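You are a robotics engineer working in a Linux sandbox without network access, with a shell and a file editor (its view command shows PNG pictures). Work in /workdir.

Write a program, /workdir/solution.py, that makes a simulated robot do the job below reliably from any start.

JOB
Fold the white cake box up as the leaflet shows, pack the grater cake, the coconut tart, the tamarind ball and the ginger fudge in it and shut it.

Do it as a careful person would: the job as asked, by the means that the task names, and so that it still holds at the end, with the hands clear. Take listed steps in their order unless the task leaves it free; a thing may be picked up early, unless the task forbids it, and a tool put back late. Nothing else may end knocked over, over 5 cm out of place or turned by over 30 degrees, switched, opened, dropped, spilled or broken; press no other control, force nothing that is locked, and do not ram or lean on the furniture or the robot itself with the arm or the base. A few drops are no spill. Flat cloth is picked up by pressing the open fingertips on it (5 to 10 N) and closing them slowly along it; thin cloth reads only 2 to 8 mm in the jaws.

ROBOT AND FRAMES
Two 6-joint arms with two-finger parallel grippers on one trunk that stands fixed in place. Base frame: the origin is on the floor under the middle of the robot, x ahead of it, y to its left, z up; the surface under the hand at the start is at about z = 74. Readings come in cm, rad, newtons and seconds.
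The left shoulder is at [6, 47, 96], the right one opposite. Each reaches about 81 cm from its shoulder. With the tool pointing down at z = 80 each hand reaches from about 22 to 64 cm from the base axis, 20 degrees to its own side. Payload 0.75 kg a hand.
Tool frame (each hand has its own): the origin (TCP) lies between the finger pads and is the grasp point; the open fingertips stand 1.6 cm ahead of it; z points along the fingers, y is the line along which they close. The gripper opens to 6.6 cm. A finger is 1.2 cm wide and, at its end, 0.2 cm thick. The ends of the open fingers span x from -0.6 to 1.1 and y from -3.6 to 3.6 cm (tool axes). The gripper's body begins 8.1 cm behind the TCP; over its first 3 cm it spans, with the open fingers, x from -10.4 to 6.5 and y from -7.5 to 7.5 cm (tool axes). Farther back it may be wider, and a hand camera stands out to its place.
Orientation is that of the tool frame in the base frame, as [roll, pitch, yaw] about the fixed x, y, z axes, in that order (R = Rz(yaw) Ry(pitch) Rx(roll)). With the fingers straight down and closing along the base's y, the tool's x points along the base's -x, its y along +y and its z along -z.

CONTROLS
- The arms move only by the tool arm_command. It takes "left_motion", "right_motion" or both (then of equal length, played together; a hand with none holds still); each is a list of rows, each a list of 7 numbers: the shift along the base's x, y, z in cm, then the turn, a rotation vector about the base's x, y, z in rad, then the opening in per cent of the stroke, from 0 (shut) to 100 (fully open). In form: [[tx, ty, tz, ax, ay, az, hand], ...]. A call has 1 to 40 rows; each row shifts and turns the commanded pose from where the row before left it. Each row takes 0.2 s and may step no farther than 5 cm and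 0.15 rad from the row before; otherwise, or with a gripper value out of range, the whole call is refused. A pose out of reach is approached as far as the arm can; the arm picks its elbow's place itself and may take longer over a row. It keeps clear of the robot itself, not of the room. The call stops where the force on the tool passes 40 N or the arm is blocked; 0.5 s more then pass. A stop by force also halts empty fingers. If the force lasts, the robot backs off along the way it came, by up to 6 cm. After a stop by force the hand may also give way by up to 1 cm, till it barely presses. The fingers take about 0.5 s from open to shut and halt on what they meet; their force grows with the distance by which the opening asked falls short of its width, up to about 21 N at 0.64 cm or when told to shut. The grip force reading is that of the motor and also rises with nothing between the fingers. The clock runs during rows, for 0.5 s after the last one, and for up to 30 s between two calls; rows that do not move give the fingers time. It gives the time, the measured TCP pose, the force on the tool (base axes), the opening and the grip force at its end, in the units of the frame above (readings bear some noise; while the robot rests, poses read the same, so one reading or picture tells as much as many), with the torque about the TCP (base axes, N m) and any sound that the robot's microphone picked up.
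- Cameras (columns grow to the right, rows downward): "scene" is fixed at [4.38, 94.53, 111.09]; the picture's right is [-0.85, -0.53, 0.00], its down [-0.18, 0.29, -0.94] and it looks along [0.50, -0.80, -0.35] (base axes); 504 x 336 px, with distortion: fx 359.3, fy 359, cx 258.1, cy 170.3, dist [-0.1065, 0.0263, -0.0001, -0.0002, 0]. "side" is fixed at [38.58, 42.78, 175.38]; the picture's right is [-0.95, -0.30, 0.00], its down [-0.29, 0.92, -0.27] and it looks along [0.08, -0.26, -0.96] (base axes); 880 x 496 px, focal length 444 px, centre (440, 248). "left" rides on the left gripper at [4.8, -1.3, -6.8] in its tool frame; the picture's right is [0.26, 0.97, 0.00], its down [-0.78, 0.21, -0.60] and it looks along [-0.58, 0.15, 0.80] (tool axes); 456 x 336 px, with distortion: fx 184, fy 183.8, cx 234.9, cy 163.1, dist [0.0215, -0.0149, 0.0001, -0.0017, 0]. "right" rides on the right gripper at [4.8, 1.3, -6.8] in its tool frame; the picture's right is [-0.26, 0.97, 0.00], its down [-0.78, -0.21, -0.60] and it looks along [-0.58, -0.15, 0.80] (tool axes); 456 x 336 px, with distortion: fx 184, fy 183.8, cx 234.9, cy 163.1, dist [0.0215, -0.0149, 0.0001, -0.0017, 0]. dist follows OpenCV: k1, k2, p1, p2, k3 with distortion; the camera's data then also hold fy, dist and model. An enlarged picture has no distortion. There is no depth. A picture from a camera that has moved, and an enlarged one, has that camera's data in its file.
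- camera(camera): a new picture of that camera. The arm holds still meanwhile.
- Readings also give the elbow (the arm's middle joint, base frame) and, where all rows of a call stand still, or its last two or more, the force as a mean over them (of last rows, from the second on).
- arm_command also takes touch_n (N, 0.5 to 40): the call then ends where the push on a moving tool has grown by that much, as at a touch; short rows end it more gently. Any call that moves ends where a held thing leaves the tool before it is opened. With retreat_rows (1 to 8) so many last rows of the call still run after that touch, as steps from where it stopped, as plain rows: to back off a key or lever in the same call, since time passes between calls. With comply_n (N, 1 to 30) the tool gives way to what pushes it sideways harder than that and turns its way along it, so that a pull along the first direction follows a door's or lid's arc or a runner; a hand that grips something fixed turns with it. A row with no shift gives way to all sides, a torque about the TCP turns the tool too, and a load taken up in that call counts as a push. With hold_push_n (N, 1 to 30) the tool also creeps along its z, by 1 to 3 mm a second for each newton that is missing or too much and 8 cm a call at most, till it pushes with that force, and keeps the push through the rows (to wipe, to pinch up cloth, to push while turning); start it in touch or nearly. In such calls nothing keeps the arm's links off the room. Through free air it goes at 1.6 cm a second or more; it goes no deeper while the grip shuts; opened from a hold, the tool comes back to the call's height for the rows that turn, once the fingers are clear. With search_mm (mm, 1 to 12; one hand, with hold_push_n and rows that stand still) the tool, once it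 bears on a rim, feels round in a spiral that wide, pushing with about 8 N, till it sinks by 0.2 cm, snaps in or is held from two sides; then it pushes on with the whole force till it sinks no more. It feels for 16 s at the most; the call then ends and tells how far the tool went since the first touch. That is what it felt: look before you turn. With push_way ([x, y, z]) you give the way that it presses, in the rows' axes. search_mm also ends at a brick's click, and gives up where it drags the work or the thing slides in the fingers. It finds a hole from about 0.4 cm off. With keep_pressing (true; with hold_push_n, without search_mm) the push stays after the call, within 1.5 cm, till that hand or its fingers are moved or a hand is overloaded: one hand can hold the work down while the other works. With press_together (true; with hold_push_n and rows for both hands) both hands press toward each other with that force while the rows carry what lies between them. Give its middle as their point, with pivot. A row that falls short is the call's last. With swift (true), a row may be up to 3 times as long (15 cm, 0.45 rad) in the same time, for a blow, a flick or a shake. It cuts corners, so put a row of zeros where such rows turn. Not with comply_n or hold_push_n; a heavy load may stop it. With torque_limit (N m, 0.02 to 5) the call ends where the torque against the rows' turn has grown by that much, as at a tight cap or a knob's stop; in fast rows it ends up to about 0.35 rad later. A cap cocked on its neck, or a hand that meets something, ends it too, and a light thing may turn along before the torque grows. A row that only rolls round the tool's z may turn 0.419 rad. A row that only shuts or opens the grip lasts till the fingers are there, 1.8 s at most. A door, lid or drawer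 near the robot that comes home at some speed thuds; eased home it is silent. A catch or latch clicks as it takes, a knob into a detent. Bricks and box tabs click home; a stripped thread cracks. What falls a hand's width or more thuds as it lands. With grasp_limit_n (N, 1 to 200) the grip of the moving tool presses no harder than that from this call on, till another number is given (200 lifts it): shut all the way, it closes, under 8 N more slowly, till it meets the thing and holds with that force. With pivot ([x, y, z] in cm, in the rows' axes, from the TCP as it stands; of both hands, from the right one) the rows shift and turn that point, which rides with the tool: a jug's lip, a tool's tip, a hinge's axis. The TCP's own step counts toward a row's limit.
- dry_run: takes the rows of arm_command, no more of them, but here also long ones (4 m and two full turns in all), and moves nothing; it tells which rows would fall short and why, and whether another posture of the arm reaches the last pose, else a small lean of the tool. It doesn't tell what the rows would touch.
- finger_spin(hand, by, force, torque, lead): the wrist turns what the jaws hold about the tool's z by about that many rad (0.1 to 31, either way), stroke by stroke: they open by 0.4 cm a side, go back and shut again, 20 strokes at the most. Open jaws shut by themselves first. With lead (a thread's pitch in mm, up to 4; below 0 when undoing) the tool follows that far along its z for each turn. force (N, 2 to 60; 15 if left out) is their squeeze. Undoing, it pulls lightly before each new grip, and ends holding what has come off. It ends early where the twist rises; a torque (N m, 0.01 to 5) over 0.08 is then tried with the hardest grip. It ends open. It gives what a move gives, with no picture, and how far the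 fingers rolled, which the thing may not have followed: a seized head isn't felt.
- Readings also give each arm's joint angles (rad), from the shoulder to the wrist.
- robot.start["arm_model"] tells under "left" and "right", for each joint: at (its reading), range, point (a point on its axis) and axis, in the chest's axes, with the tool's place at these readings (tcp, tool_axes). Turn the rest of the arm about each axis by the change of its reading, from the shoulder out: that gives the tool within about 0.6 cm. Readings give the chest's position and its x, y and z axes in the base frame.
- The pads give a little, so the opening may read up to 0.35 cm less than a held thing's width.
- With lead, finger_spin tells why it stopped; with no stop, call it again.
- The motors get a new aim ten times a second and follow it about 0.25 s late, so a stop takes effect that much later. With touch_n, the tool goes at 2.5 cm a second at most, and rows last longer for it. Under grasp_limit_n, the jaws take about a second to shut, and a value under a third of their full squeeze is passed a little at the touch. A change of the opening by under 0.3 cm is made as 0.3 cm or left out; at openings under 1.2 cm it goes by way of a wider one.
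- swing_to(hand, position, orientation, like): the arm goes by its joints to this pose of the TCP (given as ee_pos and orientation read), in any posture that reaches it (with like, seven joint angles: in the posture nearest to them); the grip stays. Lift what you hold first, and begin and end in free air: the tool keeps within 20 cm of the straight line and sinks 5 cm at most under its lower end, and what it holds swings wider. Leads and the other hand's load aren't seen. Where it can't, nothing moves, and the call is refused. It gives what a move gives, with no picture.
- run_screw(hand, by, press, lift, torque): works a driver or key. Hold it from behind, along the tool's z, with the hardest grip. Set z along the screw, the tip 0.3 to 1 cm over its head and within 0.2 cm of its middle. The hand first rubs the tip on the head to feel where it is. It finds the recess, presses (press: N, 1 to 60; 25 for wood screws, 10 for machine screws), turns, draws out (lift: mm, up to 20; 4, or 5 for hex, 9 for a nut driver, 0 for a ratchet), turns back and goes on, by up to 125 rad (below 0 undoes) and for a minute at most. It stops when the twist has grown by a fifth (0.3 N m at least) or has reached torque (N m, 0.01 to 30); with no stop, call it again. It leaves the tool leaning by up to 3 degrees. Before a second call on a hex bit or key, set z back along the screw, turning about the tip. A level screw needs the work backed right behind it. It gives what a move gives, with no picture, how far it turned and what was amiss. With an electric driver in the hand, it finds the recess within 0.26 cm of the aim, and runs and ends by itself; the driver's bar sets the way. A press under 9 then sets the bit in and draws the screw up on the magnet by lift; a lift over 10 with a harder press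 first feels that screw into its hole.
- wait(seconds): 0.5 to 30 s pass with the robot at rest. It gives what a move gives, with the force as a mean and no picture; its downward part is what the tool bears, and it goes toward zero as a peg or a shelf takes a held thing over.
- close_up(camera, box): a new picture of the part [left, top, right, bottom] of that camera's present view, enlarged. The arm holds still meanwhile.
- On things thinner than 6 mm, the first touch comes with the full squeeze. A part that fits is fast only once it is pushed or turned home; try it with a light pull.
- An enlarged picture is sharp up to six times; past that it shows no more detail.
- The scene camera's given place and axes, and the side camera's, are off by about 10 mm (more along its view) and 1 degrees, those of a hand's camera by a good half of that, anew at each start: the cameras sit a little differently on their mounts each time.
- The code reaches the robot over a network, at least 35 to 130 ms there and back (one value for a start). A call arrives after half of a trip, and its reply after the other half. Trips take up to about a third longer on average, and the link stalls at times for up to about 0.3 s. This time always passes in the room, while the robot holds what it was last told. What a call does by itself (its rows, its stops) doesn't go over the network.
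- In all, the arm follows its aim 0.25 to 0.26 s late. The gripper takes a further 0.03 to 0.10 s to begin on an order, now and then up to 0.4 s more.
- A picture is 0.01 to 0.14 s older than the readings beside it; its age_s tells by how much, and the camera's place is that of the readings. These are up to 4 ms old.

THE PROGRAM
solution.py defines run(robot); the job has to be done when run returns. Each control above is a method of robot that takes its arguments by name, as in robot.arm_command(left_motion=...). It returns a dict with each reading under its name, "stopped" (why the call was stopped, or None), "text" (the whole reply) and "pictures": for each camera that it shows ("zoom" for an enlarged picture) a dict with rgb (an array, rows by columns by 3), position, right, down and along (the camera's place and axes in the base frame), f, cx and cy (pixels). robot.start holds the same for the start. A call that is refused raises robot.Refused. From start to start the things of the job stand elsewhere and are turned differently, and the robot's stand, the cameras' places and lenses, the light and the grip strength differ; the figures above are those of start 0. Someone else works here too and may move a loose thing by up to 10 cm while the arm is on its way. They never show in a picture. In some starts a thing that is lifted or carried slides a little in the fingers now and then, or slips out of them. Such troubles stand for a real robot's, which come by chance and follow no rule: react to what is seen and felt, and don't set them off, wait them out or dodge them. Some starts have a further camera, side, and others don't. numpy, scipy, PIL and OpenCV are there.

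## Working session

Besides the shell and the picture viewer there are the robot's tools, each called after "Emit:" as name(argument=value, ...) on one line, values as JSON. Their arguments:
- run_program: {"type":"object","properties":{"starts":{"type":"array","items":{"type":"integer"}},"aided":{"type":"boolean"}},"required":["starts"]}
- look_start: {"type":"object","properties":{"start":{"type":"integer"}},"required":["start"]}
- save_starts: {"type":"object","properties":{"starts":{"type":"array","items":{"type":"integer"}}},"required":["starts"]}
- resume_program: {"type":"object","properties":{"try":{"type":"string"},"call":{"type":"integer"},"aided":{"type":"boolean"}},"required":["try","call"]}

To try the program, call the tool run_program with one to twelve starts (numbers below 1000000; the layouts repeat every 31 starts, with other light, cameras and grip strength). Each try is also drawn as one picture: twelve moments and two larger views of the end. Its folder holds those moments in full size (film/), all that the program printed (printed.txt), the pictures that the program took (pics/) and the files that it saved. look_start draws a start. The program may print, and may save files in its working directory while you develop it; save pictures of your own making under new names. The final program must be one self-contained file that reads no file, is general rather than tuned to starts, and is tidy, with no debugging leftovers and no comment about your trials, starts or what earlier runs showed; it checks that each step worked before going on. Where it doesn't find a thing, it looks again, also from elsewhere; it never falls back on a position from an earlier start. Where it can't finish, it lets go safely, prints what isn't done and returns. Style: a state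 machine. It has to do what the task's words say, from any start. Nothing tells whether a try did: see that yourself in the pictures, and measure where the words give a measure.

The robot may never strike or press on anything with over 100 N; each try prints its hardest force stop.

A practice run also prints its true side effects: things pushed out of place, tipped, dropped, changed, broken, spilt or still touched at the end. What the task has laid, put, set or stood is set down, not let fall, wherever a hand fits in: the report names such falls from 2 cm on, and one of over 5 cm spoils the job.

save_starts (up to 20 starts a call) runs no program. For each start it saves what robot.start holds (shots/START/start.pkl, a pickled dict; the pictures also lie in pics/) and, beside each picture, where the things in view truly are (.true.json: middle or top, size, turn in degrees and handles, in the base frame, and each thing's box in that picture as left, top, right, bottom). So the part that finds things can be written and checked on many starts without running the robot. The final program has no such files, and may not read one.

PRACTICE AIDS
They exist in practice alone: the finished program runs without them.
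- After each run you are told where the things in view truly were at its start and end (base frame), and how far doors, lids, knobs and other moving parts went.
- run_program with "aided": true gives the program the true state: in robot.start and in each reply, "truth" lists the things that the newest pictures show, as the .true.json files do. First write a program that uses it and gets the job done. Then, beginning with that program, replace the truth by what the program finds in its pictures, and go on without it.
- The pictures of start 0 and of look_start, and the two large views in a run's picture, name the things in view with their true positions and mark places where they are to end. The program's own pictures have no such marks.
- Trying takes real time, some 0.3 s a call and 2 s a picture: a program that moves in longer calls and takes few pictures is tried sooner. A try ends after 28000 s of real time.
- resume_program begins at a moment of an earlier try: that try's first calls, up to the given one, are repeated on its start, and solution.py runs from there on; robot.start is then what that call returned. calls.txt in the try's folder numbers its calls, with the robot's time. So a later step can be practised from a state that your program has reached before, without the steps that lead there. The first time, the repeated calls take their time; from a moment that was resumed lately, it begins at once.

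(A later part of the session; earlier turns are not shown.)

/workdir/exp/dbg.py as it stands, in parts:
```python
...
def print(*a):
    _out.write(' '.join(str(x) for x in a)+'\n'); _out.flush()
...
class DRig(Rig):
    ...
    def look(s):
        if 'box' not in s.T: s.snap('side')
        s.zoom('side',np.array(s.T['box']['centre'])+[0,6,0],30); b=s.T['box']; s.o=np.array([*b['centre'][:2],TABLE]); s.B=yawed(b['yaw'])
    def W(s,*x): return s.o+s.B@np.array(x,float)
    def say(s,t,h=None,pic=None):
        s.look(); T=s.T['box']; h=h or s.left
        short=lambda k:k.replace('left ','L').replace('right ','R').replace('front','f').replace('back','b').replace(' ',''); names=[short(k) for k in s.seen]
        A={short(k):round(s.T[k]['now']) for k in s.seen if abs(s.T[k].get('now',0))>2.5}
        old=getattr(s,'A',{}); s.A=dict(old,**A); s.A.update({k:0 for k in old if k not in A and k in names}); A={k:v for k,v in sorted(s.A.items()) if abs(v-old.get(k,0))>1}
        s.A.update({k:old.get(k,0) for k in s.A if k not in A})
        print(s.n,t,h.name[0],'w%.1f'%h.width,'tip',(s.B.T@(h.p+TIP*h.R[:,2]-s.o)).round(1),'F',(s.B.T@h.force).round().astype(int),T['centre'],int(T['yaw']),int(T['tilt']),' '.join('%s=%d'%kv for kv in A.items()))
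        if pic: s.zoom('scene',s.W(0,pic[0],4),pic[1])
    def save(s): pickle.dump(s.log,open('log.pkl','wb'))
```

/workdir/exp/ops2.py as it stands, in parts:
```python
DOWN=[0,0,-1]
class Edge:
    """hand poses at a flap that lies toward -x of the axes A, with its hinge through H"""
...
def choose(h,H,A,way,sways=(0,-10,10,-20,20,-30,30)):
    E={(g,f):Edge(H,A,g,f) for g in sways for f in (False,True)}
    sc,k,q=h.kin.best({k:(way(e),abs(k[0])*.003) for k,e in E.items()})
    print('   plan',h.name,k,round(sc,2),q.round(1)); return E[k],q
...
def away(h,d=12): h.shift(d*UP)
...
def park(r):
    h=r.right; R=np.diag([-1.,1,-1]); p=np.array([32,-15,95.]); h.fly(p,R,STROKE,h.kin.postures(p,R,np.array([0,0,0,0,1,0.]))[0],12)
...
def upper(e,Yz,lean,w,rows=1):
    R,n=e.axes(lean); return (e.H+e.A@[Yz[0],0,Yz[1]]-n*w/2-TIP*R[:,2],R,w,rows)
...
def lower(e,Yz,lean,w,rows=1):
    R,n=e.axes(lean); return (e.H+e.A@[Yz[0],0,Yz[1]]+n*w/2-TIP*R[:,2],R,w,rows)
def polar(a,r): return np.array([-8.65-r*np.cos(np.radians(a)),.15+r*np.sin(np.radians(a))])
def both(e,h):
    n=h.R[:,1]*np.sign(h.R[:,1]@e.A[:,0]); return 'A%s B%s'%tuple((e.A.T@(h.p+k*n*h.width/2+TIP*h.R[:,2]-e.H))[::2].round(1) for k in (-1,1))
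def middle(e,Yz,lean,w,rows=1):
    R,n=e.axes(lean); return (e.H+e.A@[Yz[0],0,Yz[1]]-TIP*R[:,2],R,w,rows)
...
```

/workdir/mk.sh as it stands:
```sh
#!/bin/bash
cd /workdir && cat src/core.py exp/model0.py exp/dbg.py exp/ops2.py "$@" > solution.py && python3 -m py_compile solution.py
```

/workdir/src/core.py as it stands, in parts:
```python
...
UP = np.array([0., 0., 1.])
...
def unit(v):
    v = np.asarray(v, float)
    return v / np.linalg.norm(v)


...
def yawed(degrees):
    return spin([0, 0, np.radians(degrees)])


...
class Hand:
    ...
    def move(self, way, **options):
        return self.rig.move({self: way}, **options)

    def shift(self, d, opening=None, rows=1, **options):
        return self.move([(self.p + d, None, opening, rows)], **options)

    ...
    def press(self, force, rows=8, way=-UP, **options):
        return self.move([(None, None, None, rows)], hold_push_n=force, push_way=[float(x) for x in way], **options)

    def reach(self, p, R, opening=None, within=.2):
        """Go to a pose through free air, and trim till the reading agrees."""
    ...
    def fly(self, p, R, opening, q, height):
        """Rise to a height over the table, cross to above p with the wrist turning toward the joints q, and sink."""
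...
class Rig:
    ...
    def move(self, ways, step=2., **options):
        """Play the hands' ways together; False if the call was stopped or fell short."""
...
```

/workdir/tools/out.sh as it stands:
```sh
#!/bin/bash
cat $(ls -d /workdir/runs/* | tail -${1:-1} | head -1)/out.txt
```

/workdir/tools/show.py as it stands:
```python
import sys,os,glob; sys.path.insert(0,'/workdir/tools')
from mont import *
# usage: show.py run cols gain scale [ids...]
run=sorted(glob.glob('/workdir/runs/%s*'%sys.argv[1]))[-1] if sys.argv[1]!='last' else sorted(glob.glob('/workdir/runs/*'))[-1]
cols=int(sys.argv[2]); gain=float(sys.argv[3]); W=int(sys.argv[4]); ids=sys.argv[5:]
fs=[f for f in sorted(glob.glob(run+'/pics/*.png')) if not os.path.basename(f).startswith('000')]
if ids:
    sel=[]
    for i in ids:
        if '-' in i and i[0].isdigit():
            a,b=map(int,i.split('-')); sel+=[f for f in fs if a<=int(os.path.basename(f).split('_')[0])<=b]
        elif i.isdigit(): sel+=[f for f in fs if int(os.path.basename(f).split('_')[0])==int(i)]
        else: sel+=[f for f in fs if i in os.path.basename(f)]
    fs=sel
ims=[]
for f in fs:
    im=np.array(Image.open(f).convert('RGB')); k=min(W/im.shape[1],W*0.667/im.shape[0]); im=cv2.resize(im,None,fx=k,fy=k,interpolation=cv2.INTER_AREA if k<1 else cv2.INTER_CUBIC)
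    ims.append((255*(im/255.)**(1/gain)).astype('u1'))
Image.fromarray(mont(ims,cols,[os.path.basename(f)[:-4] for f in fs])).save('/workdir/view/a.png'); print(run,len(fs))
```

```bash
cd /workdir && tools/out.sh; tail -2 $(ls -d runs/* | tail -1)/calls.txt | cut -c1-150
```

```text
3 start r w0.2 tip [ -4.  -15.1   1.8] F [0 0 1] [42.2, 21.0, 74.2] 13 0 Lfear=-11 Lside=86 Rbear=-10 Rfear=-10 Rside=87 fwall=7 innerwall=24 walltop=11
   plan ear (3, 0, 0, 0) 0.25 [ 0.6  0.1  2.3 -0.1  0.7  2.5]
8 rolled l w0.2 tip [-6.1  5.6  2.3] F [-5  5  5] [41.9, 21.1, 74.1] 14 0 Lbear=141 Lside=88
12 free l w3.5 tip [-5.   7.4  8.1] F [-2  3 -7] [41.8, 21.2, 74.2] 13 0 Lbear=77 Lside=86 lid=12
   plan ear (3, 0, 0, 1) 0.25 [ 0.3  0.5  1.6  0.   1.1 -1.1]
17 rolled l w0.2 tip [6.6 5.7 2.4] F [-8  6  2] [41.8, 21.2, 74.1] 14 0 Rbear=144 Rside=82
21 free l w3.5 tip [5.8 7.5 8.4] F [-1  0 -7] [41.8, 21.2, 74.2] 14 0 Rbear=79
26 let go l w3.5 tip [ 6.   7.  12.6] F [ 0  0 -5] [41.7, 21.5, 74.2] 14 0 innerwall=10 walltop=0
   carry 0 0.25
33 carried l w3.0 tip [-8.2  4.1  8.9] F [-1  2 -6] [39.2, 20.5, 74.2] -8 0 
   press (30, 0) 0.17
39 hold r w0.0 tip [ -4.3 -12.3   1.2] F [ -4 -12  12] [39.3, 20.9, 74.2] -8 0 fwall=0
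   plan ear (3, 0, 0, 1) 0.23 [0.7 0.9 0.8 0.  1.4 2.4]
44 rolled l w0.2 tip [ 6.6 -6.1  2.7] F [-12   7   2] [39.3, 21.2, 74.3] -8 1 Rfear=139 fwall=-3 walltop=3
48 free l w3.5 tip [ 5.6 -8.1  8.5] F [-2  1 -6] [39.3, 21.2, 74.2] -8 0 Rfear=76 Rside=85 fwall=0 walltop=0
   press (40, 0) 0.07
56 hold r w0.0 tip [  4.7 -12.2   0.9] F [ -7 -10  11] [39.3, 21.2, 74.2] -7 0 
   plan ear (3, 0, 0, 0) 0.25 [ 1.   0.4  1.8 -0.1  0.9 -0.8]
62 rolled l w0.3 tip [-6.5 -6.4  2.5] F [  6 -11  -3] [38.9, 21.5, 74.2] -6 0 Lfear=140 Lside=83
66 free l w3.5 tip [-5.2 -7.8  8.3] F [ 0  2 -7] [39.4, 21.7, 74.2] -8 0 Lfear=77
   press (10, 0) 0.22
72 hold l w0.0 tip [-0.1  5.   0.4] F [-2  1 12] [39.4, 21.2, 74.1] -9 0 
73 done l w0.0 tip [-0.1  5.   0.4] F [-2  1 12] [39.4, 21.2, 74.1] -9 0 
240 482.7 s camera
241 482.7 s close_up
```

```bash
cd /workdir && cat > exp/e45.py <<'EOF'
def run(robot):
    r=DRig(robot); r.look(); h=r.right; h.opening=0; r.left.opening=0
    r.left.press(12,4,keep_pressing=True)
    f=np.array([np.sin(np.radians(42)),-np.cos(np.radians(42))]); W=6.5
    def way(e):
        off=np.array([.55 if e.flip else .9,.3]); L=lambda p,lean=42,rows=2:lower(e,np.array(p)+off,lean,W,rows)
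        w=[L((-20.5,3)),L((-20.5,.5))]
        w+=[L(polar(a+5,10.15)+.9*f) for a in (4,10,20,30,42)]
        w+=[L(polar(a+3,rr),l) for a,rr,l in ((55,9,40),(70,8.7,38),(85,8.5,35))]
        w+=[L(np.array([-8.65,5.06])+3.6*np.array([np.sin(np.radians(a)),np.cos(np.radians(a))]),30,3) for a in (15,35,55,75,95,115)]
        return w
    e,q=choose(h,r.W(0,0,0),r.B@yawed(90),way); w=way(e)
    h.fly(*w[0][:3],q,10); h.reach(*w[1][:3],within=.3); h.press(1,5); r.say('down %s'%both(e,h),h)
    h.shift(e.A@[2.4,0,0],rows=10,hold_push_n=1,push_way=DOWN); r.say('in %s'%both(e,h),h)
    j=2
    for i in (4,6,9,10,11,12,13,14,15):
        h.move(w[j:i+1]); j=i+1; r.say('%d %s'%(i,both(e,h)),h,pic=(-8,12) if i in(9,12,15) else None)
    r.save()
EOF
./mk.sh exp/e45.py
```

```text
(no output)
```

Emit:
resume_program(try="069_start0", call=241, aided=true)

```text
start 0: the program ran to its end; ended at 506 s after 31 calls; force stops 0; side effects: sweet box is still touched; sweet box inner is still touched; picture: runs/070_start0/film.png
truly, at the start (base frame, cm): white cake box middle [41.0, 19.8, 74.1], turned 17.0 degrees; grater cake middle [45.0, -8.2, 75.5], turned -69.0 degrees; white cake box inside top [41.0, 19.9, 74.3], turned 17.0 degrees; coconut tart middle [47.3, -15.9, 75.4], turned -73.0 degrees; tamarind ball middle [53.0, -5.7, 75.7], turned -73.0 degrees; ginger fudge middle [55.4, -13.4, 75.4], turned 7.0 degrees; white cake box left side middle [30.9, 16.7, 74.1], turned to 0.0 degrees (shut 90.0, open 0.0); white cake box left front ear middle [34.1, 5.9, 74.1], turned to -0.0 degrees (shut 90.0, open 0.0); white cake box front wall middle [44.2, 9.1, 74.1], turned to -0.0 degrees (shut 90.0, open 0.0); white cake box wall top middle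 [45.0, 6.4, 74.1], turned to -0.0 degrees (shut 90.0, open 0.0); white cake box left back ear middle [27.7, 27.3, 74.1], turned to 0.0 degrees (shut 90.0, open 0.0); cooling tray middle [50.2, -10.8, 74.6], turned -73.0 degrees; white cake box inner wall middle [45.8, 3.8, 74.1], turned to 0.0 degrees (shut 90.0, open 0.0); white cake box back wall middle [37.9, 30.4, 74.1], turned to -0.0 degrees (shut 90.0, open 0.0); white cake box right side middle [51.2, 22.8, 74.1], turned to 0.0 degrees (shut 90.0, open 0.0); white cake box right front ear middle [54.4, 12.0, 74.1], turned to -0.0 degrees (shut 90.0, open 0.0)
truly, at the end (base frame, cm): white cake box middle [39.5, 21.1, 74.1], turned -9.0 degrees; grater cake middle [45.0, -9.0, 75.5], turned -70.0 degrees; white cake box inside top [39.5, 21.3, 74.3], turned -9.0 degrees; coconut tart middle [47.3, -15.9, 75.4], turned -73.0 degrees; tamarind ball middle [53.0, -5.7, 75.7], turned -73.0 degrees; ginger fudge middle [55.4, -13.4, 75.4], turned 7.0 degrees; white cake box inner wall middle [38.4, 14.3, 81.7], turned to 17.4 degrees (shut 90.0, open 0.0); white cake box wall top middle [38.2, 13.0, 79.4], turned to 11.4 degrees (shut 90.0, open 0.0); white cake box back wall middle [41.2, 32.1, 74.1], turned to 0.1 degrees (shut 90.0, open 0.0); white cake box left back ear middle [35.0, 30.9, 77.0], turned to 77.0 degrees (shut 90.0, open 0.0); white cake box right back ear middle [46.7, 29.0, 77.0], turned to 78.8 degrees (shut 90.0, open 0.0); white cake box front wall middle [38.2, 12.7, 76.6], turned to 93.5 degrees (shut 90.0, open 0.0); white cake box left front ear middle [32.5, 14.8, 77.1], turned to 109.4 degrees (shut 90.0, open 0.0); white cake box right front ear middle [44.1, 13.0, 77.1], turned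 to 109.6 degrees (shut 90.0, open 0.0); white cake box left side middle [31.0, 22.5, 76.6], turned to 79.7 degrees (shut 90.0, open 0.0); white cake box right side middle [48.0, 19.8, 76.6], turned to 79.8 degrees (shut 90.0, open 0.0)
truly, parts that move: white cake box left side turns from 90 (shut) to 0 (open) degrees: 0 at the start, 0 to 89.2 on the way, 79.7 at the end; white cake box left front ear turns from 90 (shut) to 0 (open) degrees: -0 at the start, -10.9 to 140.2 on the way, 109.4 at the end; white cake box front wall turns from 90 (shut) to 0 (open) degrees: -0 at the start, -3.3 to 93.5 on the way, 93.5 at the end; white cake box wall top turns from 90 (shut) to 0 (open) degrees: -0 at the start, -0 to 11.4 on the way, 11.4 at the end; white cake box left back ear turns from 90 (shut) to 0 (open) degrees: 0 at the start, -10.5 to 140.8 on the way, 77 at the end; white cake box inner wall turns from 90 (shut) to 0 (open) degrees: 0 at the start, 0 to 23.6 on the way, 17.4 at the end; white cake box back wall turns from 90 (shut) to 0 (open) degrees: -0 at the start, -1.5 to 0.9 on the way, 0.1 at the end; white cake box right side turns from 90 (shut) to 0 (open) degrees: 0 at the start, 0 to 86.9 on the way, 79.8 at the end
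```

```bash
cd /workdir && tools/out.sh; tail -1 $(ls -d runs/* | tail -1)/calls.txt | cut -c1-150
```

```text
   plan right (-20, True) -0.74 [ 1.1  0.7  1.7 -1.7  0.1 -0.1]
7 down A[-19.8   0.3] B[-15.    4.7] r w6.5 tip [ -0.2 -17.3   2.5] F [ 1 -1  4] [39.5, 21.1, 74.1] -9 0 Lbear=77 Lfear=77 Lside=84 Rbear=79 Rfear=76 Rside=85 innerwall=10
9 in A[-17.3   0.1] B[-12.4   4.5] r w6.5 tip [  0.  -14.8   2.3] F [-4 -9  8] [39.5, 21.1, 74.1] -9 0 fwall=3
11 4 A[-16.9   3.1] B[-12.    7.4] r w6.6 tip [  0.  -14.4   5.3] F [ 3  0 -7] [39.5, 21.1, 74.1] -9 0 fwall=11 innerwall=14 walltop=5
13 6 A[-14.6   7. ] B[-9.7 11.4] r w6.6 tip [ -0.  -12.1   9.2] F [ -1 -11   1] [39.5, 21.1, 74.1] -9 0 fwall=32 innerwall=19 walltop=9
15 9 A[-8.2  9.2] B[-2.9 13. ] r w6.6 tip [-0.2 -5.5 11.1] F [ -3 -20   1] [39.5, 21.1, 74.1] -9 0 Lfear=87 Lside=80 Rfear=87 Rside=80 fwall=80 innerwall=17
19 10 A[-7.1  8.6] B[-1.4 11.9] r w6.6 tip [-0.2 -4.2 10.3] F [ -3 -14   2] [39.5, 21.1, 74.1] -9 0 Lfear=89 Rfear=89 fwall=89 innerwall=14 lid=12 walltop=5
  ! 20 right an: row 2 (row 2: joint 2 at its end (1 is at the shoulder); short by 0.7 cm and 0.017 rad)
21 11 A[-6.6 10.2] B[-1.  13.6] r w6.6 tip [-0.2 -3.7 11.9] F [-1 -3  7] [39.5, 21.1, 74.1] -9 0 
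  ! 22 right an: row 1 (row 1: joint 2 at its end (1 is at the shoulder); short by 1.2 cm and 0.017 rad)
23 12 A[-6.8  8. ] B[-1.2 11.3] r w6.5 tip [-0.4 -3.9  9.7] F [1 4 8] [39.5, 21.1, 74.1] -9 0 Lfear=93 Rfear=93 fwall=91 innerwall=19 walltop=11
  ! 25 right an: row 1 (row 1: joint 2 at its end (1 is at the shoulder); short by 1.8 cm and 0.017 rad)
26 13 A[-7.1  7. ] B[-1.3 10.3] r w6.6 tip [-0.4 -4.1  8.7] F [ -3 -17   2] [39.5, 21.1, 74.1] -9 0 Lfear=109 Rfear=108 fwall=93 innerwall=16 walltop=8
  ! 27 right an: row 1 (row 1: joint 2 at its end (1 is at the shoulder); short by 1.8 cm and 0.017 rad)
28 14 A[-7.1  7.2] B[-1.4 10.4] r w6.6 tip [-0.4 -4.2  8.8] F [ -1 -13   3] [39.5, 21.1, 74.1] -9 0 
  ! 29 right an: row 1 (row 1: joint 2 at its end (1 is at the shoulder); short by 1.8 cm and 0.017 rad)
30 15 A[-6.9  7.2] B[-1.2 10.5] r w6.6 tip [-0.4 -3.9  8.9] F [ -2 -13   8] [39.5, 21.1, 74.1] -9 0 Rfear=110 walltop=11
272 505.8 s close_up
```

```bash
cd /workdir && cat >> exp/ops2.py <<'EOF'
def link(phi,theta,s,h1=None):
    """(Y,z) on the mid-plane of the inner wall, s from H2"""
    h1=min(theta-phi,90) if h1 is None else h1; p=np.array([-8.65,.15])
    for a,l in ((phi,4.91),(phi+h1,.68),(theta,s)):
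        a=np.radians(a); p=p+l*np.array([-np.cos(a),np.sin(a)])
    return p
def lift_front(r):
    h=r.right; f=np.array([np.sin(np.radians(42)),-np.cos(np.radians(42))]); W=6.5
    def way(e):
        off=np.array([.55 if e.flip else .9,.3]); L=lambda p,lean=42,rows=2:lower(e,np.array(p)+off,lean,W,rows)
        w=[L((-20.5,3)),L((-20.5,.5))]
        w+=[L(polar(a+5,10.15)+.9*f) for a in (4,10,20,30,42)]
        w+=[L(polar(a+3,rr),l) for a,rr,l in ((55,9,42),(70,8.4,42),(85,7.8,42),(95,7.5,42))]
        return w
    e,q=choose(h,r.W(0,0,0),r.B@yawed(90),way); w=way(e)
    h.fly(*w[0][:3],q,10); h.reach(*w[1][:3],within=.3); h.press(1,5)
    h.shift(e.A@[2.4,0,0],rows=10,hold_push_n=1,push_way=DOWN)
    h.move(w[2:]+[(None,None,None,8)]); r.say('lifted %s'%both(e,h),h)
    h.shift(e.A@[-9,0,-1],rows=6); h.shift(e.A@[-4,0,5]); r.say('off',h)
EOF
cat > exp/e46.py <<'EOF'
def run(robot):
    r=DRig(robot); r.look(); r.right.opening=0; r.left.opening=0
    r.left.press(12,4,keep_pressing=True)
    lift_front(r); away(r.left,12); park(r); r.say('free',pic=(-8,12))
    h=r.left; T=r.T; phi=T['front wall']['now']; h1=T['wall top']['now']; th=phi+h1+T['inner wall']['now']; s=2.8
    def way(e):
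        t0=max(th,68); c=link(phi,th,s,h1); d=np.array([-np.cos(np.radians(t0)),np.sin(np.radians(t0))])
        w=[middle(e,c+4*d,90-t0,5),middle(e,c,90-t0,5),middle(e,c,90-t0,0,8)]
        w+=[middle(e,link(a,b,s),90-b,0,2) for a,b in ((60,78),(75,90),(86,100),(88,115),(88,128),(88,140))]
        return w
    e,q=choose(h,r.W(0,0,0),r.B@yawed(90),way); w=way(e)
    h.fly(*w[0][:3],q,16); h.reach(*w[1][:3],within=.3); h.move([w[2]]); r.say('pinched %s'%both(e,h))
    h.move(w[3:6]); r.say('up %s'%both(e,h))
    h.move(w[6:],hold_push_n=3,push_way=DOWN); r.say('rolled %s'%both(e,h),pic=(-8,12))
    print(e.sway,e.flip)
    r.save()
EOF
./mk.sh exp/e46.py
```

```text
(no output)
```

Emit:
resume_program(try="069_start0", call=241, aided=true)

```text
start 0: the program ran to its end; ended at 517 s after 26 calls; force stops 0; side effects: sweet box inner is still touched; picture: runs/071_start0/film.png
truly, at the start (base frame, cm): white cake box middle [41.0, 19.8, 74.1], turned 17.0 degrees; grater cake middle [45.0, -8.2, 75.5], turned -69.0 degrees; white cake box inside top [41.0, 19.9, 74.3], turned 17.0 degrees; coconut tart middle [47.3, -15.9, 75.4], turned -73.0 degrees; tamarind ball middle [53.0, -5.7, 75.7], turned -73.0 degrees; ginger fudge middle [55.4, -13.4, 75.4], turned 7.0 degrees; white cake box left side middle [30.9, 16.7, 74.1], turned to 0.0 degrees (shut 90.0, open 0.0); white cake box left front ear middle [34.1, 5.9, 74.1], turned to -0.0 degrees (shut 90.0, open 0.0); white cake box front wall middle [44.2, 9.1, 74.1], turned to -0.0 degrees (shut 90.0, open 0.0); white cake box wall top middle [45.0, 6.4, 74.1], turned to -0.0 degrees (shut 90.0, open 0.0); white cake box left back ear middle [27.7, 27.3, 74.1], turned to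 0.0 degrees (shut 90.0, open 0.0); cooling tray middle [50.2, -10.8, 74.6], turned -73.0 degrees; white cake box inner wall middle [45.8, 3.8, 74.1], turned to 0.0 degrees (shut 90.0, open 0.0); white cake box back wall middle [37.9, 30.4, 74.1], turned to -0.0 degrees (shut 90.0, open 0.0); white cake box right side middle [51.2, 22.8, 74.1], turned to 0.0 degrees (shut 90.0, open 0.0); white cake box right front ear middle [54.4, 12.0, 74.1], turned to -0.0 degrees (shut 90.0, open 0.0)
truly, at the end (base frame, cm): white cake box middle [39.9, 21.5, 74.1], turned -5.0 degrees; grater cake middle [45.0, -9.0, 75.5], turned -70.0 degrees; white cake box inside top [39.9, 21.7, 74.3], turned -5.0 degrees; coconut tart middle [47.3, -15.9, 75.4], turned -73.0 degrees; tamarind ball middle [53.0, -5.7, 75.7], turned -73.0 degrees; ginger fudge middle [55.4, -13.4, 75.4], turned 7.0 degrees; white cake box inner wall middle [39.3, 15.1, 81.2], turned to 33.7 degrees (shut 90.0, open 0.0); white cake box wall top middle [39.2, 13.1, 79.4], turned to 17.5 degrees (shut 90.0, open 0.0); white cake box front wall middle [39.2, 12.9, 76.6], turned to 91.2 degrees (shut 90.0, open 0.0); white cake box left front ear middle [33.4, 13.9, 77.2], turned to 93.7 degrees (shut 90.0, open 0.0); white cake box right front ear middle [45.0, 13.0, 77.1], turned to 93.8 degrees (shut 90.0, open 0.0); white cake box left side middle [31.2, 22.2, 76.6], turned to 77.5 degrees (shut 90.0, open 0.0); white cake box right side middle [48.5, 20.8, 76.6], turned to 78.3 degrees (shut 90.0, open 0.0); white cake box right back ear middle [46.6, 29.9, 77.1], turned to 78.8 degrees (shut 90.0, open 0.0); white cake box left back ear middle [34.5, 30.9, 77.1], turned to 76.9 degrees (shut 90.0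, open 0.0); white cake box back wall middle [40.8, 32.6, 74.1], turned to -0.0 degrees (shut 90.0, open 0.0)
truly, parts that move: white cake box left side turns from 90 (shut) to 0 (open) degrees: 0 at the start, 0 to 84.3 on the way, 77.5 at the end; white cake box left front ear turns from 90 (shut) to 0 (open) degrees: -0 at the start, -0 to 118.4 on the way, 93.7 at the end; white cake box front wall turns from 90 (shut) to 0 (open) degrees: -0 at the start, -0 to 94.9 on the way, 91.2 at the end; white cake box wall top turns from 90 (shut) to 0 (open) degrees: -0 at the start, -0 to 17.5 on the way, 17.5 at the end; white cake box left back ear turns from 90 (shut) to 0 (open) degrees: 0 at the start, 0 to 77 on the way, 76.9 at the end; white cake box inner wall turns from 90 (shut) to 0 (open) degrees: 0 at the start, 0 to 33.7 on the way, 33.7 at the end; white cake box back wall turns from 90 (shut) to 0 (open) degrees: -0 at the start, -0.2 to 0.1 on the way, -0 at the end; white cake box right side turns from 90 (shut) to 0 (open) degrees: 0 at the start, 0 to 84.9 on the way, 78.3 at the end
```

```bash
cd /workdir && tools/out.sh; tail -1 $(ls -d runs/* | tail -1)/calls.txt | cut -c1-150
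```

```text
   plan right (0, False) 0.18 [0.9 0.7 1.6 1.1 0.4 0.2]
9 lifted A[-6.8  7.1] B[-1.9 11.5] r w6.6 tip [ 0.1 -4.3  9.3] F [ -7 -22   4] [39.5, 21.1, 74.1] -9 0 Lbear=77 Lfear=118 Lside=78 Rbear=79 Rfear=122 Rside=79 fwall=95 innerwall=19 walltop=13
12 off r w6.5 tip [ -0.2 -17.   13.6] F [ 5 11 -4] [39.5, 21.1, 74.1] -9 0 Lfear=77 Rfear=78 fwall=49 innerwall=11 walltop=0
15 free l w0.0 tip [-0.4  5.2 11.1] F [-1  0 -8] [39.3, 21.3, 74.2] -9 0 lid=11
   plan left (0, False) 0.25 [ 1.   0.9  0.8 -0.2  1.7  0.9]
21 pinched A[-13.8   6.7] B[-13.6   6.8] l w0.2 tip [  0.  -13.7   6.8] F [ 0 -2  4] [39.2, 21.3, 74.2] -8 0 Rfear=76 fwall=46 innerwall=17 walltop=6
23 up A[-8.5  8.7] B[-8.3  8.6] l w0.2 tip [-0.3 -9.4  8.7] F [10 -8 -3] [39.2, 22.3, 74.6] -6 2 Lfear=86 Rfear=86 fwall=77
25 rolled A[-6.5  6.8] B[-6.4  6.6] l w0.2 tip [-1.1 -6.7  6.7] F [ 2 -3  6] [39.9, 21.5, 74.1] -5 0 Lfear=94 Rfear=94 fwall=91 innerwall=34 lid=13 walltop=18
0 False
267 517.3 s close_up
```

```bash
cd /workdir && cat > exp/e47.py <<'EOF'
def run(robot):
    r=DRig(robot); r.look(); r.left.opening=0; h=r.right
    def way(e):
        off=np.array([.55 if e.flip else .9,.3])*.5
        return [middle(e,np.array(p)+off,45,0,2) for p in ((-13,5),(-10,2.6),(-9.1,2.6))]
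    e,q=choose(h,r.W(-3,0,0),r.B@yawed(90),way); w=way(e)
    h.fly(*w[0][:3],q,10); h.reach(*w[1][:3],within=.3); h.reach(*w[2][:3],within=.3); r.say('back %s'%both(e,h),h)
    h=r.left; e=Edge(r.W((r.B.T@(h.tip-r.o))[0],0,0),r.B@yawed(90)); s=2.8
    def at(th,lean,w,rows=2,phi=88):
        n=np.array([np.sin(np.radians(th)),np.cos(np.radians(th))])*-.15
        return upper(e,link(phi,th,s,min(90,(th-phi)*.5))+n*np.array([1,1]),lean,w,rows)
    for way in ([at(145,-45,1,3),at(155,-40,2,3),at(170,-35,2.8,3)],[at(185,-35,2.8),at(200,-35,2.8)],[at(215,-35,2.8),at(230,-35,2.8)],[at(235,-35,0,5),at(245,-35,0)],[at(255,-35,0),at(270,-35,0)]):
        h.move(way); r.say('press %s'%both(e,h),pic=(-8,10))
    h.press(8,8,way=-e.A[:,0]); r.say('push %s'%both(e,h),pic=(-8,10))
    r.save()
EOF
./mk.sh exp/e47.py
```

```text
(no output)
```

Emit:
resume_program(try="071_start0", call=267, aided=true)

```text
start 0: the program ran to its end; ended at 535 s after 25 calls; force stops 0; side effects: sweet box roll is still touched; sweet box inner is still touched; picture: runs/072_start0/film.png
truly, at the start (base frame, cm): white cake box middle [41.0, 19.8, 74.1], turned 17.0 degrees; grater cake middle [45.0, -8.2, 75.5], turned -69.0 degrees; white cake box inside top [41.0, 19.9, 74.3], turned 17.0 degrees; coconut tart middle [47.3, -15.9, 75.4], turned -73.0 degrees; tamarind ball middle [53.0, -5.7, 75.7], turned -73.0 degrees; ginger fudge middle [55.4, -13.4, 75.4], turned 7.0 degrees; white cake box left side middle [30.9, 16.7, 74.1], turned to 0.0 degrees (shut 90.0, open 0.0); white cake box left front ear middle [34.1, 5.9, 74.1], turned to -0.0 degrees (shut 90.0, open 0.0); white cake box front wall middle [44.2, 9.1, 74.1], turned to -0.0 degrees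 (shut 90.0, open 0.0); white cake box wall top middle [45.0, 6.4, 74.1], turned to -0.0 degrees (shut 90.0, open 0.0); white cake box left back ear middle [27.7, 27.3, 74.1], turned to 0.0 degrees (shut 90.0, open 0.0); cooling tray middle [50.2, -10.8, 74.6], turned -73.0 degrees; white cake box inner wall middle [45.8, 3.8, 74.1], turned to 0.0 degrees (shut 90.0, open 0.0); white cake box back wall middle [37.9, 30.4, 74.1], turned to -0.0 degrees (shut 90.0, open 0.0); white cake box right side middle [51.2, 22.8, 74.1], turned to 0.0 degrees (shut 90.0, open 0.0); white cake box right front ear middle [54.4, 12.0, 74.1], turned to -0.0 degrees (shut 90.0, open 0.0)
truly, at the end (base frame, cm): white cake box middle [39.3, 26.7, 74.2], turned 0.0 degrees; grater cake middle [45.0, -9.0, 75.5], turned -70.0 degrees; white cake box inside top [39.3, 26.9, 74.3], turned 0.0 degrees; coconut tart middle [47.3, -15.9, 75.4], turned -73.0 degrees; tamarind ball middle [53.0, -5.7, 75.7], turned -73.0 degrees; ginger fudge middle [55.4, -13.4, 75.4], turned 7.0 degrees; white cake box inner wall middle [39.2, 14.2, 78.1], turned to 78.9 degrees (shut 90.0, open 0.0); white cake box wall top middle [39.2, 13.1, 75.8], turned to 28.3 degrees (shut 90.0, open 0.0); white cake box front wall middle [39.2, 15.7, 74.9], turned to 17.4 degrees (shut 90.0, open 0.0); white cake box left front ear middle [33.3, 17.7, 77.2], turned to 76.9 degrees (shut 90.0, open 0.0); white cake box right front ear middle [45.1, 17.6, 77.1], turned to 75.9 degrees (shut 90.0, open 0.0); white cake box left side middle [30.6, 26.7, 76.6], turned to 77.4 degrees (shut 90.0, open 0.0); white cake box right side middle [47.9, 26.6, 76.6], turned to 78.1 degrees (shut 90.0, open 0.0); white cake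 box left back ear middle [33.2, 35.7, 77.2], turned to 76.4 degrees (shut 90.0, open 0.0); white cake box right back ear middle [45.3, 35.5, 77.2], turned to 78.3 degrees (shut 90.0, open 0.0); white cake box back wall middle [39.3, 37.8, 74.2], turned to -1.4 degrees (shut 90.0, open 0.0)
truly, parts that move: white cake box left side turns from 90 (shut) to 0 (open) degrees: 0 at the start, 0 to 84.3 on the way, 77.4 at the end; white cake box left front ear turns from 90 (shut) to 0 (open) degrees: -0 at the start, -0 to 118.4 on the way, 76.9 at the end; white cake box front wall turns from 90 (shut) to 0 (open) degrees: -0 at the start, -0 to 94.9 on the way, 17.4 at the end; white cake box wall top turns from 90 (shut) to 0 (open) degrees: -0 at the start, -0 to 29.1 on the way, 28.3 at the end; white cake box left back ear turns from 90 (shut) to 0 (open) degrees: 0 at the start, 0 to 77 on the way, 76.4 at the end; white cake box inner wall turns from 90 (shut) to 0 (open) degrees: 0 at the start, 0 to 78.9 on the way, 78.9 at the end; white cake box back wall turns from 90 (shut) to 0 (open) degrees: -0 at the start, -1.4 to 0.1 on the way, -1.4 at the end; white cake box right side turns from 90 (shut) to 0 (open) degrees: 0 at the start, 0 to 84.9 on the way, 78.1 at the end
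```

```bash
cd /workdir && tools/out.sh; tail -1 $(ls -d runs/* | tail -1)/calls.txt | cut -c1-150; cat tools/pics.py | head -30
```

```text
   plan right (0, False) 0.25 [1.  0.8 1.4 1.  0.4 0.2]
6 back A[-8.6  2.7] B[-8.6  2.7] r w0.0 tip [-3.  -8.6  2.7] F [ -8 -10   4] [39.9, 21.5, 74.1] -5 0 Lbear=77 Lfear=94 Lside=78 Rbear=79 Rfear=94 Rside=78 fwall=91 innerwall=34 walltop=18
8 press A[-7.7  6.9] B[-5.3  5.3] l w2.9 tip [ -1.  -12.4   6.1] F [-2  2 -2] [40.0, 27.4, 74.2] -5 0 Lfear=81 Rfear=81 fwall=60 innerwall=18 walltop=8
12 press A[-8.1  6.6] B[-5.7  4.9] l w2.9 tip [ -1.  -13.1   5.8] F [ 2 -1  5] [40.1, 27.7, 74.2] -4 0 Lfear=79 Rfear=79 fwall=55
15 press A[-8.7  4.9] B[-6.3  3.3] l w2.9 tip [ -1.  -13.8   4.1] F [-8  3  7] [40.1, 27.8, 74.2] -4 0 Lfear=77 Rfear=76 fwall=41 innerwall=34 walltop=17
18 press A[-6.9  2.8] B[-6.7  2.7] l w0.2 tip [ -1.  -13.6   2.8] F [-7  5  7] [39.7, 28.4, 74.2] -2 0 fwall=29 innerwall=69 walltop=27
21 press A[-7.6  2.1] B[-7.4  2. ] l w0.2 tip [ -1.  -13.9   2. ] F [-6  6  8] [39.4, 28.0, 74.2] -1 0 fwall=20 innerwall=75 walltop=29
24 push A[-9.   1.9] B[-8.9  1.7] l w0.2 tip [ -1.2 -14.    1.8] F [-7 12  7] [39.3, 26.7, 74.2] 0 0 fwall=17 innerwall=79
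292 535.1 s close_up
import sys,glob,json,os,subprocess
# shows the scene close-ups and hand pictures of the last run
run=sorted(glob.glob('/workdir/runs/*'))[-1]; ids=[]
for f in sorted(glob.glob(run+'/pics/*.png')):
    b=os.path.basename(f); n=b.split('_')[0]
    if n=='000' or 'side' in b or 'scene' in b: continue
    if 'zoom' in b:
        j=json.load(open(f[:-4]+'.json'))
        if j['position'][2]>150: continue
    ids.append(str(int(n)))
a=sys.argv[1:]+['4','1.4','320'][len(sys.argv)-1:]
if len(a)>3: ids=ids[int(a[3]):(int(a[4]) if len(a)>4 else None)]
subprocess.run(['python3','/workdir/tools/show.py','last',*a[:3],*ids])
```

```bash
cd /workdir && python3 - <<'EOF'
s=open('exp/e47.py').read()
s=s.replace("""        n=np.array([np.sin(np.radians(th)),np.cos(np.radians(th))])*-.15
        return upper(e,link(phi,th,s,min(90,(th-phi)*.5))+n*np.array([1,1]),lean,w,rows)""","""        return lower(e,link(phi,th,s,min(90,(th-phi)*.5)),lean,w,rows)""")
open('exp/e47.py','w').write(s)
EOF
./mk.sh exp/e47.py
```

```text
(no output)
```

Emit:
resume_program(try="071_start0", call=267, aided=true)

```text
start 0: the program ran to its end; ended at 533 s after 25 calls; force stops 1, the hardest at 40 N; side effects: sweet box front is still touched; sweet box inner is still touched; picture: runs/073_start0/film.png
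truly, at the start (base frame, cm): white cake box middle [41.0, 19.8, 74.1], turned 17.0 degrees; grater cake middle [45.0, -8.2, 75.5], turned -69.0 degrees; white cake box inside top [41.0, 19.9, 74.3], turned 17.0 degrees; coconut tart middle [47.3, -15.9, 75.4], turned -73.0 degrees; tamarind ball middle [53.0, -5.7, 75.7], turned -73.0 degrees; ginger fudge middle [55.4, -13.4, 75.4], turned 7.0 degrees; white cake box left side middle [30.9, 16.7, 74.1], turned to 0.0 degrees (shut 90.0, open 0.0); white cake box left front ear middle [34.1, 5.9, 74.1], turned to -0.0 degrees (shut 90.0, open 0.0); white cake box front wall middle [44.2, 9.1, 74.1], turned to -0.0 degrees (shut 90.0, open 0.0); white cake box wall top middle [45.0, 6.4, 74.1], turned to -0.0 degrees (shut 90.0, open 0.0); white cake box left back ear middle [27.7, 27.3, 74.1], turned to 0.0 degrees (shut 90.0, open 0.0); cooling tray middle [50.2, -10.8, 74.6], turned -73.0 degrees; white cake box inner wall middle [45.8, 3.8, 74.1], turned to 0.0 degrees (shut 90.0, open 0.0); white cake box back wall middle [37.9, 30.4, 74.1], turned to -0.0 degrees (shut 90.0, open 0.0); white cake box right side middle [51.2, 22.8, 74.1], turned to 0.0 degrees (shut 90.0, open 0.0); white cake box right front ear middle [54.4, 12.0, 74.1], turned to -0.0 degrees (shut 90.0, open 0.0)
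truly, at the end (base frame, cm): white cake box middle [43.1, 19.5, 74.2], turned -27.0 degrees; grater cake middle [45.0, -9.0, 75.5], turned -70.0 degrees; coconut tart middle [47.3, -15.9, 75.4], turned -73.0 degrees; tamarind ball middle [53.0, -5.7, 75.7], turned -73.0 degrees; ginger fudge middle [55.4, -13.4, 75.4], turned 7.0 degrees; white cake box inner wall middle [39.8, 13.1, 77.5], turned to 125.1 degrees (shut 90.0, open 0.0); white cake box front wall middle [39.2, 11.8, 76.6], turned to 90.4 degrees (shut 90.0, open 0.0); white cake box wall top middle [39.2, 12.0, 79.4], turned to 27.4 degrees (shut 90.0, open 0.0); white cake box left front ear middle [34.5, 14.6, 76.8], turned to 89.9 degrees (shut 90.0, open 0.0); white cake box right front ear middle [44.1, 9.6, 76.8], turned to 89.9 degrees (shut 90.0, open 0.0); white cake box left side middle [35.8, 23.3, 76.6], turned to 86.5 degrees (shut 90.0, open 0.0); white cake box right side middle [50.5, 15.6, 76.6], turned to 86.5 degrees (shut 90.0, open 0.0); white cake box left back ear middle [42.3, 30.0, 76.8], turned to 76.6 degrees (shut 90.0, open 0.0); white cake box right back ear middle [52.2, 24.8, 76.8], turned to 78.5 degrees (shut 90.0, open 0.0); white cake box back wall middle [48.3, 29.3, 74.2], turned to -0.1 degrees (shut 90.0, open 0.0); cooling tray middle [50.2, -10.8, 74.6], turned -73.0 degrees
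truly, parts that move: white cake box left side turns from 90 (shut) to 0 (open) degrees: 0 at the start, 0 to 86.5 on the way, 86.5 at the end; white cake box left front ear turns from 90 (shut) to 0 (open) degrees: -0 at the start, -0 to 96.7 on the way, 89.9 at the end; white cake box front wall turns from 90 (shut) to 0 (open) degrees: -0 at the start, -0 to 91.7 on the way, 90.4 at the end; white cake box wall top turns from 90 (shut) to 0 (open) degrees: -0 at the start, -0 to 27.4 on the way, 27.4 at the end; white cake box left back ear turns from 90 (shut) to 0 (open) degrees: 0 at the start, 0 to 76.9 on the way, 76.6 at the end; white cake box inner wall turns from 90 (shut) to 0 (open) degrees: 0 at the start, 0 to 125.1 on the way, 125.1 at the end; white cake box back wall turns from 90 (shut) to 0 (open) degrees: -0 at the start, -0.8 to -0 on the way, -0.1 at the end; white cake box right side turns from 90 (shut) to 0 (open) degrees: 0 at the start, 0 to 86.5 on the way, 86.5 at the end
```

```bash
cd /workdir && tools/out.sh; tail -1 $(ls -d runs/* | tail -1)/calls.txt | cut -c1-150; python3 tools/pics.py 3 1.4 420
```

```text
   plan right (0, False) 0.25 [1.  0.8 1.4 1.  0.4 0.2]
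6 back A[-8.6  2.7] B[-8.6  2.7] r w0.0 tip [-3.  -8.6  2.7] F [ -8 -11   4] [39.9, 21.5, 74.1] -5 0 Lbear=77 Lfear=94 Lside=78 Rbear=79 Rfear=94 Rside=78 fwall=91 innerwall=34 walltop=18
8 press A[-5.7  6.1] B[-3.3  4.4] l w2.9 tip [-0.9 -5.3  5.3] F [-6  2  5] [39.7, 22.3, 74.1] -5 0 Lfear=97 Rfear=97 innerwall=43 walltop=24
12 press A[-5.9  5.1] B[-3.5  3.3] l w3.0 tip [-0.8 -5.5  4.2] F [-6  5 20] [39.7, 22.3, 74.1] -5 0 Lfear=92 Rfear=91 innerwall=82 walltop=15
15 press A[-6.5  4.5] B[-4.1  2.7] l w3.1 tip [-0.8 -5.6  3.6] F [-15  13  33] [40.3, 21.8, 74.1] -5 0 Lfear=89 Lside=81 Rfear=89 Rside=81 fwall=89 innerwall=98
  ! 17 stopped in row 2 (left hand): the force on the tool passed its limit at 40 N (the readings are from after the 
18 press A[-6.6  4.4] B[-4.6  2.9] l w2.5 tip [-0.8 -5.8  3.7] F [-1  0  4] [40.3, 21.7, 74.2] -5 0 walltop=18
21 press A[-6.8  2.1] B[-6.8  2.1] l w0.0 tip [-1.3 -6.2  2.1] F [-12  15   9] [42.3, 20.2, 74.1] -19 0 Lside=86 Rside=86 innerwall=121 walltop=25
24 push A[-7.3  2. ] B[-7.3  2. ] l w0.0 tip [-1.4 -6.6  2. ] F [-9  9  4] [43.1, 19.5, 74.2] -27 0 innerwall=125 walltop=27
292 532.9 s close_up
/workdir/runs/073_start0 7
```

View /workdir/view/a.png

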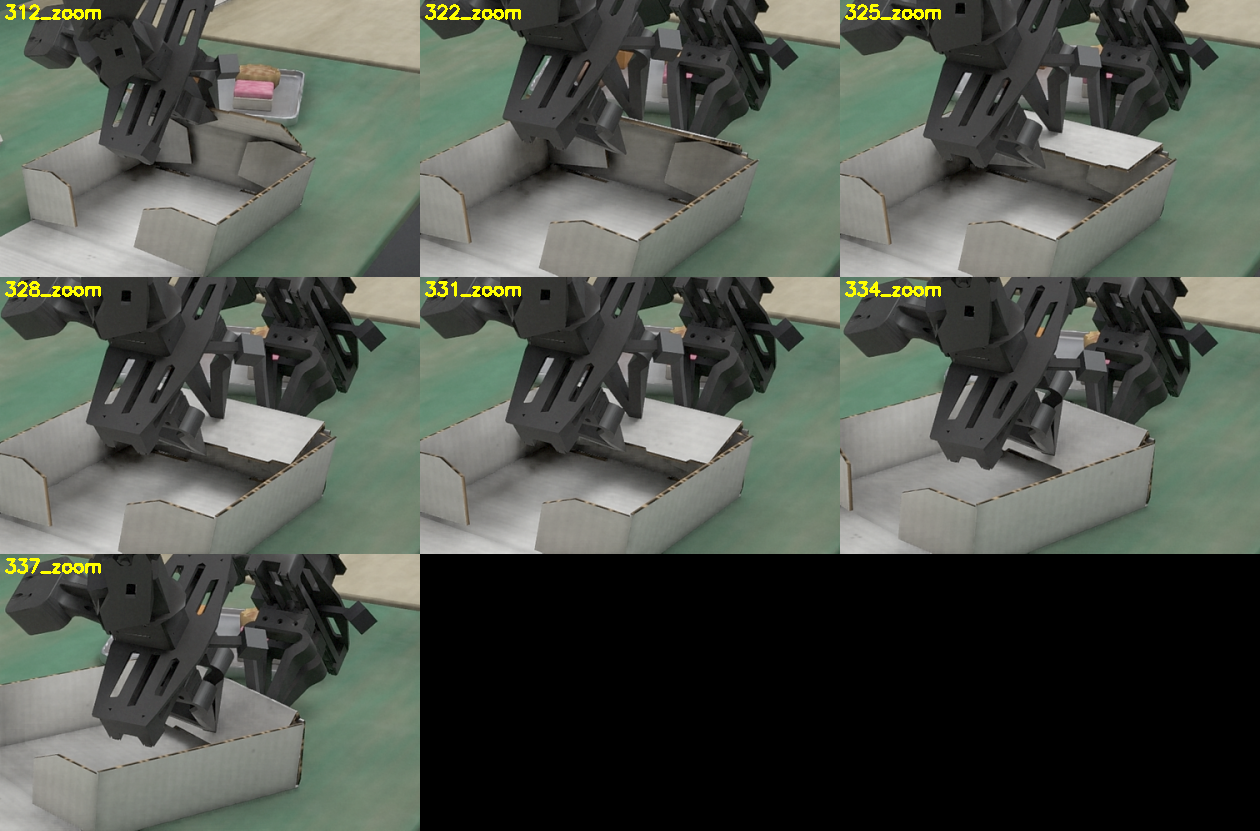

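```bash
cd /workdir && cat > exp/e48.py <<'EOF'
def run(robot):
    r=DRig(robot); r.look(); r.left.opening=0; h=r.right; X=(r.B.T@(r.left.tip-r.o))[0]
    def way(e):
        off=np.array([.55 if e.flip else .9,.3])*.5
        return [middle(e,np.array(p)+off,47,0,2) for p in ((-13,5),(-10,2.6),(-9.2,2.6))]
    e,q=choose(h,r.W(X,0,0),r.B@yawed(90),way); w=way(e)
    h.fly(*w[0][:3],q,10); h.reach(*w[1][:3],within=.3); h.reach(*w[2][:3],within=.3); r.say('back %s'%both(e,h),h)
    h=r.left; e=Edge(r.W(X,0,0),r.B@yawed(90)); s=2.9
    def at(th,lean,w,rows=2,phi=89,h1=25): return lower(e,link(phi,th,s,h1),lean,w,rows)
    for way in ([at(145,-45,1,3),at(155,-40,2,3),at(170,-35,2.6,3),at(185,-35,2.6),at(200,-35,2.6)],[at(215,-35,2.6),at(230,-35,2.6)],[at(240,-35,0,5),at(250,-35,0,h1=35)],[at(260,-35,0,h1=50),at(270,-35,0,h1=65)]):
        h.move(way); r.say('press %s'%both(e,h),pic=(-8,10))
    for F in (10,18,26):
        h.press(F,8,way=unit(-e.A[:,0]-.8*UP)); r.say('push %s'%both(e,h),pic=(-8,10) if F>20 else None)
    h.shift(e.A@[3,0,2],rows=4); r.say('off',pic=(-8,10))
    r.save()
EOF
./mk.sh exp/e48.py
```

```text
(no output)
```

Emit:
resume_program(try="071_start0", call=267, aided=true)

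```text
start 0: the program ran to its end; ended at 540 s after 30 calls; force stops 2, the hardest at 40 N; side effects: sweet box inner is still touched; picture: runs/074_start0/film.png
truly, at the start (base frame, cm): white cake box middle [41.0, 19.8, 74.1], turned 17.0 degrees; grater cake middle [45.0, -8.2, 75.5], turned -69.0 degrees; white cake box inside top [41.0, 19.9, 74.3], turned 17.0 degrees; coconut tart middle [47.3, -15.9, 75.4], turned -73.0 degrees; tamarind ball middle [53.0, -5.7, 75.7], turned -73.0 degrees; ginger fudge middle [55.4, -13.4, 75.4], turned 7.0 degrees; white cake box left side middle [30.9, 16.7, 74.1], turned to 0.0 degrees (shut 90.0, open 0.0); white cake box left front ear middle [34.1, 5.9, 74.1], turned to -0.0 degrees (shut 90.0, open 0.0); white cake box front wall middle [44.2, 9.1, 74.1], turned to -0.0 degrees (shut 90.0, open 0.0); white cake box wall top middle [45.0, 6.4, 74.1], turned to -0.0 degrees (shut 90.0, open 0.0); white cake box left back ear middle [27.7, 27.3, 74.1], turned to 0.0 degrees (shut 90.0, open 0.0); cooling tray middle [50.2, -10.8, 74.6], turned -73.0 degrees; white cake box inner wall middle [45.8, 3.8, 74.1], turned to 0.0 degrees (shut 90.0, open 0.0); white cake box back wall middle [37.9, 30.4, 74.1], turned to -0.0 degrees (shut 90.0, open 0.0); white cake box right side middle [51.2, 22.8, 74.1], turned to 0.0 degrees (shut 90.0, open 0.0); white cake box right front ear middle [54.4, 12.0, 74.1], turned to -0.0 degrees (shut 90.0, open 0.0)
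truly, at the end (base frame, cm): white cake box middle [41.3, 26.0, 74.4], turned -6.0 degrees; grater cake middle [45.0, -9.0, 75.5], turned -70.0 degrees; coconut tart middle [47.3, -15.9, 75.4], turned -73.0 degrees; tamarind ball middle [53.0, -5.7, 75.7], turned -73.0 degrees; ginger fudge middle [55.4, -13.4, 75.4], turned 7.0 degrees; white cake box inner wall middle [40.0, 13.8, 78.5], turned to 92.4 degrees (shut 90.0, open 0.0); white cake box wall top middle [39.9, 12.6, 76.4], turned to 13.6 degrees (shut 90.0, open 0.0); white cake box front wall middle [40.1, 15.1, 75.3], turned to 23.0 degrees (shut 90.0, open 0.0); white cake box left front ear middle [34.8, 17.6, 77.2], turned to 77.1 degrees (shut 90.0, open 0.0); white cake box right front ear middle [45.9, 16.3, 77.0], turned to 76.0 degrees (shut 90.0, open 0.0); white cake box left side middle [33.0, 26.9, 77.0], turned to 83.4 degrees (shut 90.0, open 0.0); white cake box right side middle [49.7, 25.0, 76.7], turned to 83.5 degrees (shut 90.0, open 0.0); white cake box left back ear middle [36.6, 35.5, 77.3], turned to 76.4 degrees (shut 90.0, open 0.0); white cake box right back ear middle [48.1, 34.1, 77.1], turned to 78.3 degrees (shut 90.0, open 0.0); white cake box back wall middle [42.5, 37.0, 74.4], turned to -2.0 degrees (shut 90.0, open 0.0); cooling tray middle [50.2, -10.8, 74.6], turned -73.0 degrees
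truly, parts that move: white cake box left side turns from 90 (shut) to 0 (open) degrees: 0 at the start, 0 to 83.4 on the way, 83.4 at the end; white cake box left front ear turns from 90 (shut) to 0 (open) degrees: -0 at the start, -0 to 93.9 on the way, 77.1 at the end; white cake box front wall turns from 90 (shut) to 0 (open) degrees: -0 at the start, -0 to 91.2 on the way, 23 at the end; white cake box wall top turns from 90 (shut) to 0 (open) degrees: -0 at the start, -0 to 18.2 on the way, 13.6 at the end; white cake box left back ear turns from 90 (shut) to 0 (open) degrees: 0 at the start, 0 to 76.9 on the way, 76.4 at the end; white cake box inner wall turns from 90 (shut) to 0 (open) degrees: 0 at the start, 0 to 101.7 on the way, 92.4 at the end; white cake box back wall turns from 90 (shut) to 0 (open) degrees: -0 at the start, -2.4 to -0 on the way, -2 at the end; white cake box right side turns from 90 (shut) to 0 (open) degrees: 0 at the start, 0 to 83.5 on the way, 83.5 at the end
```

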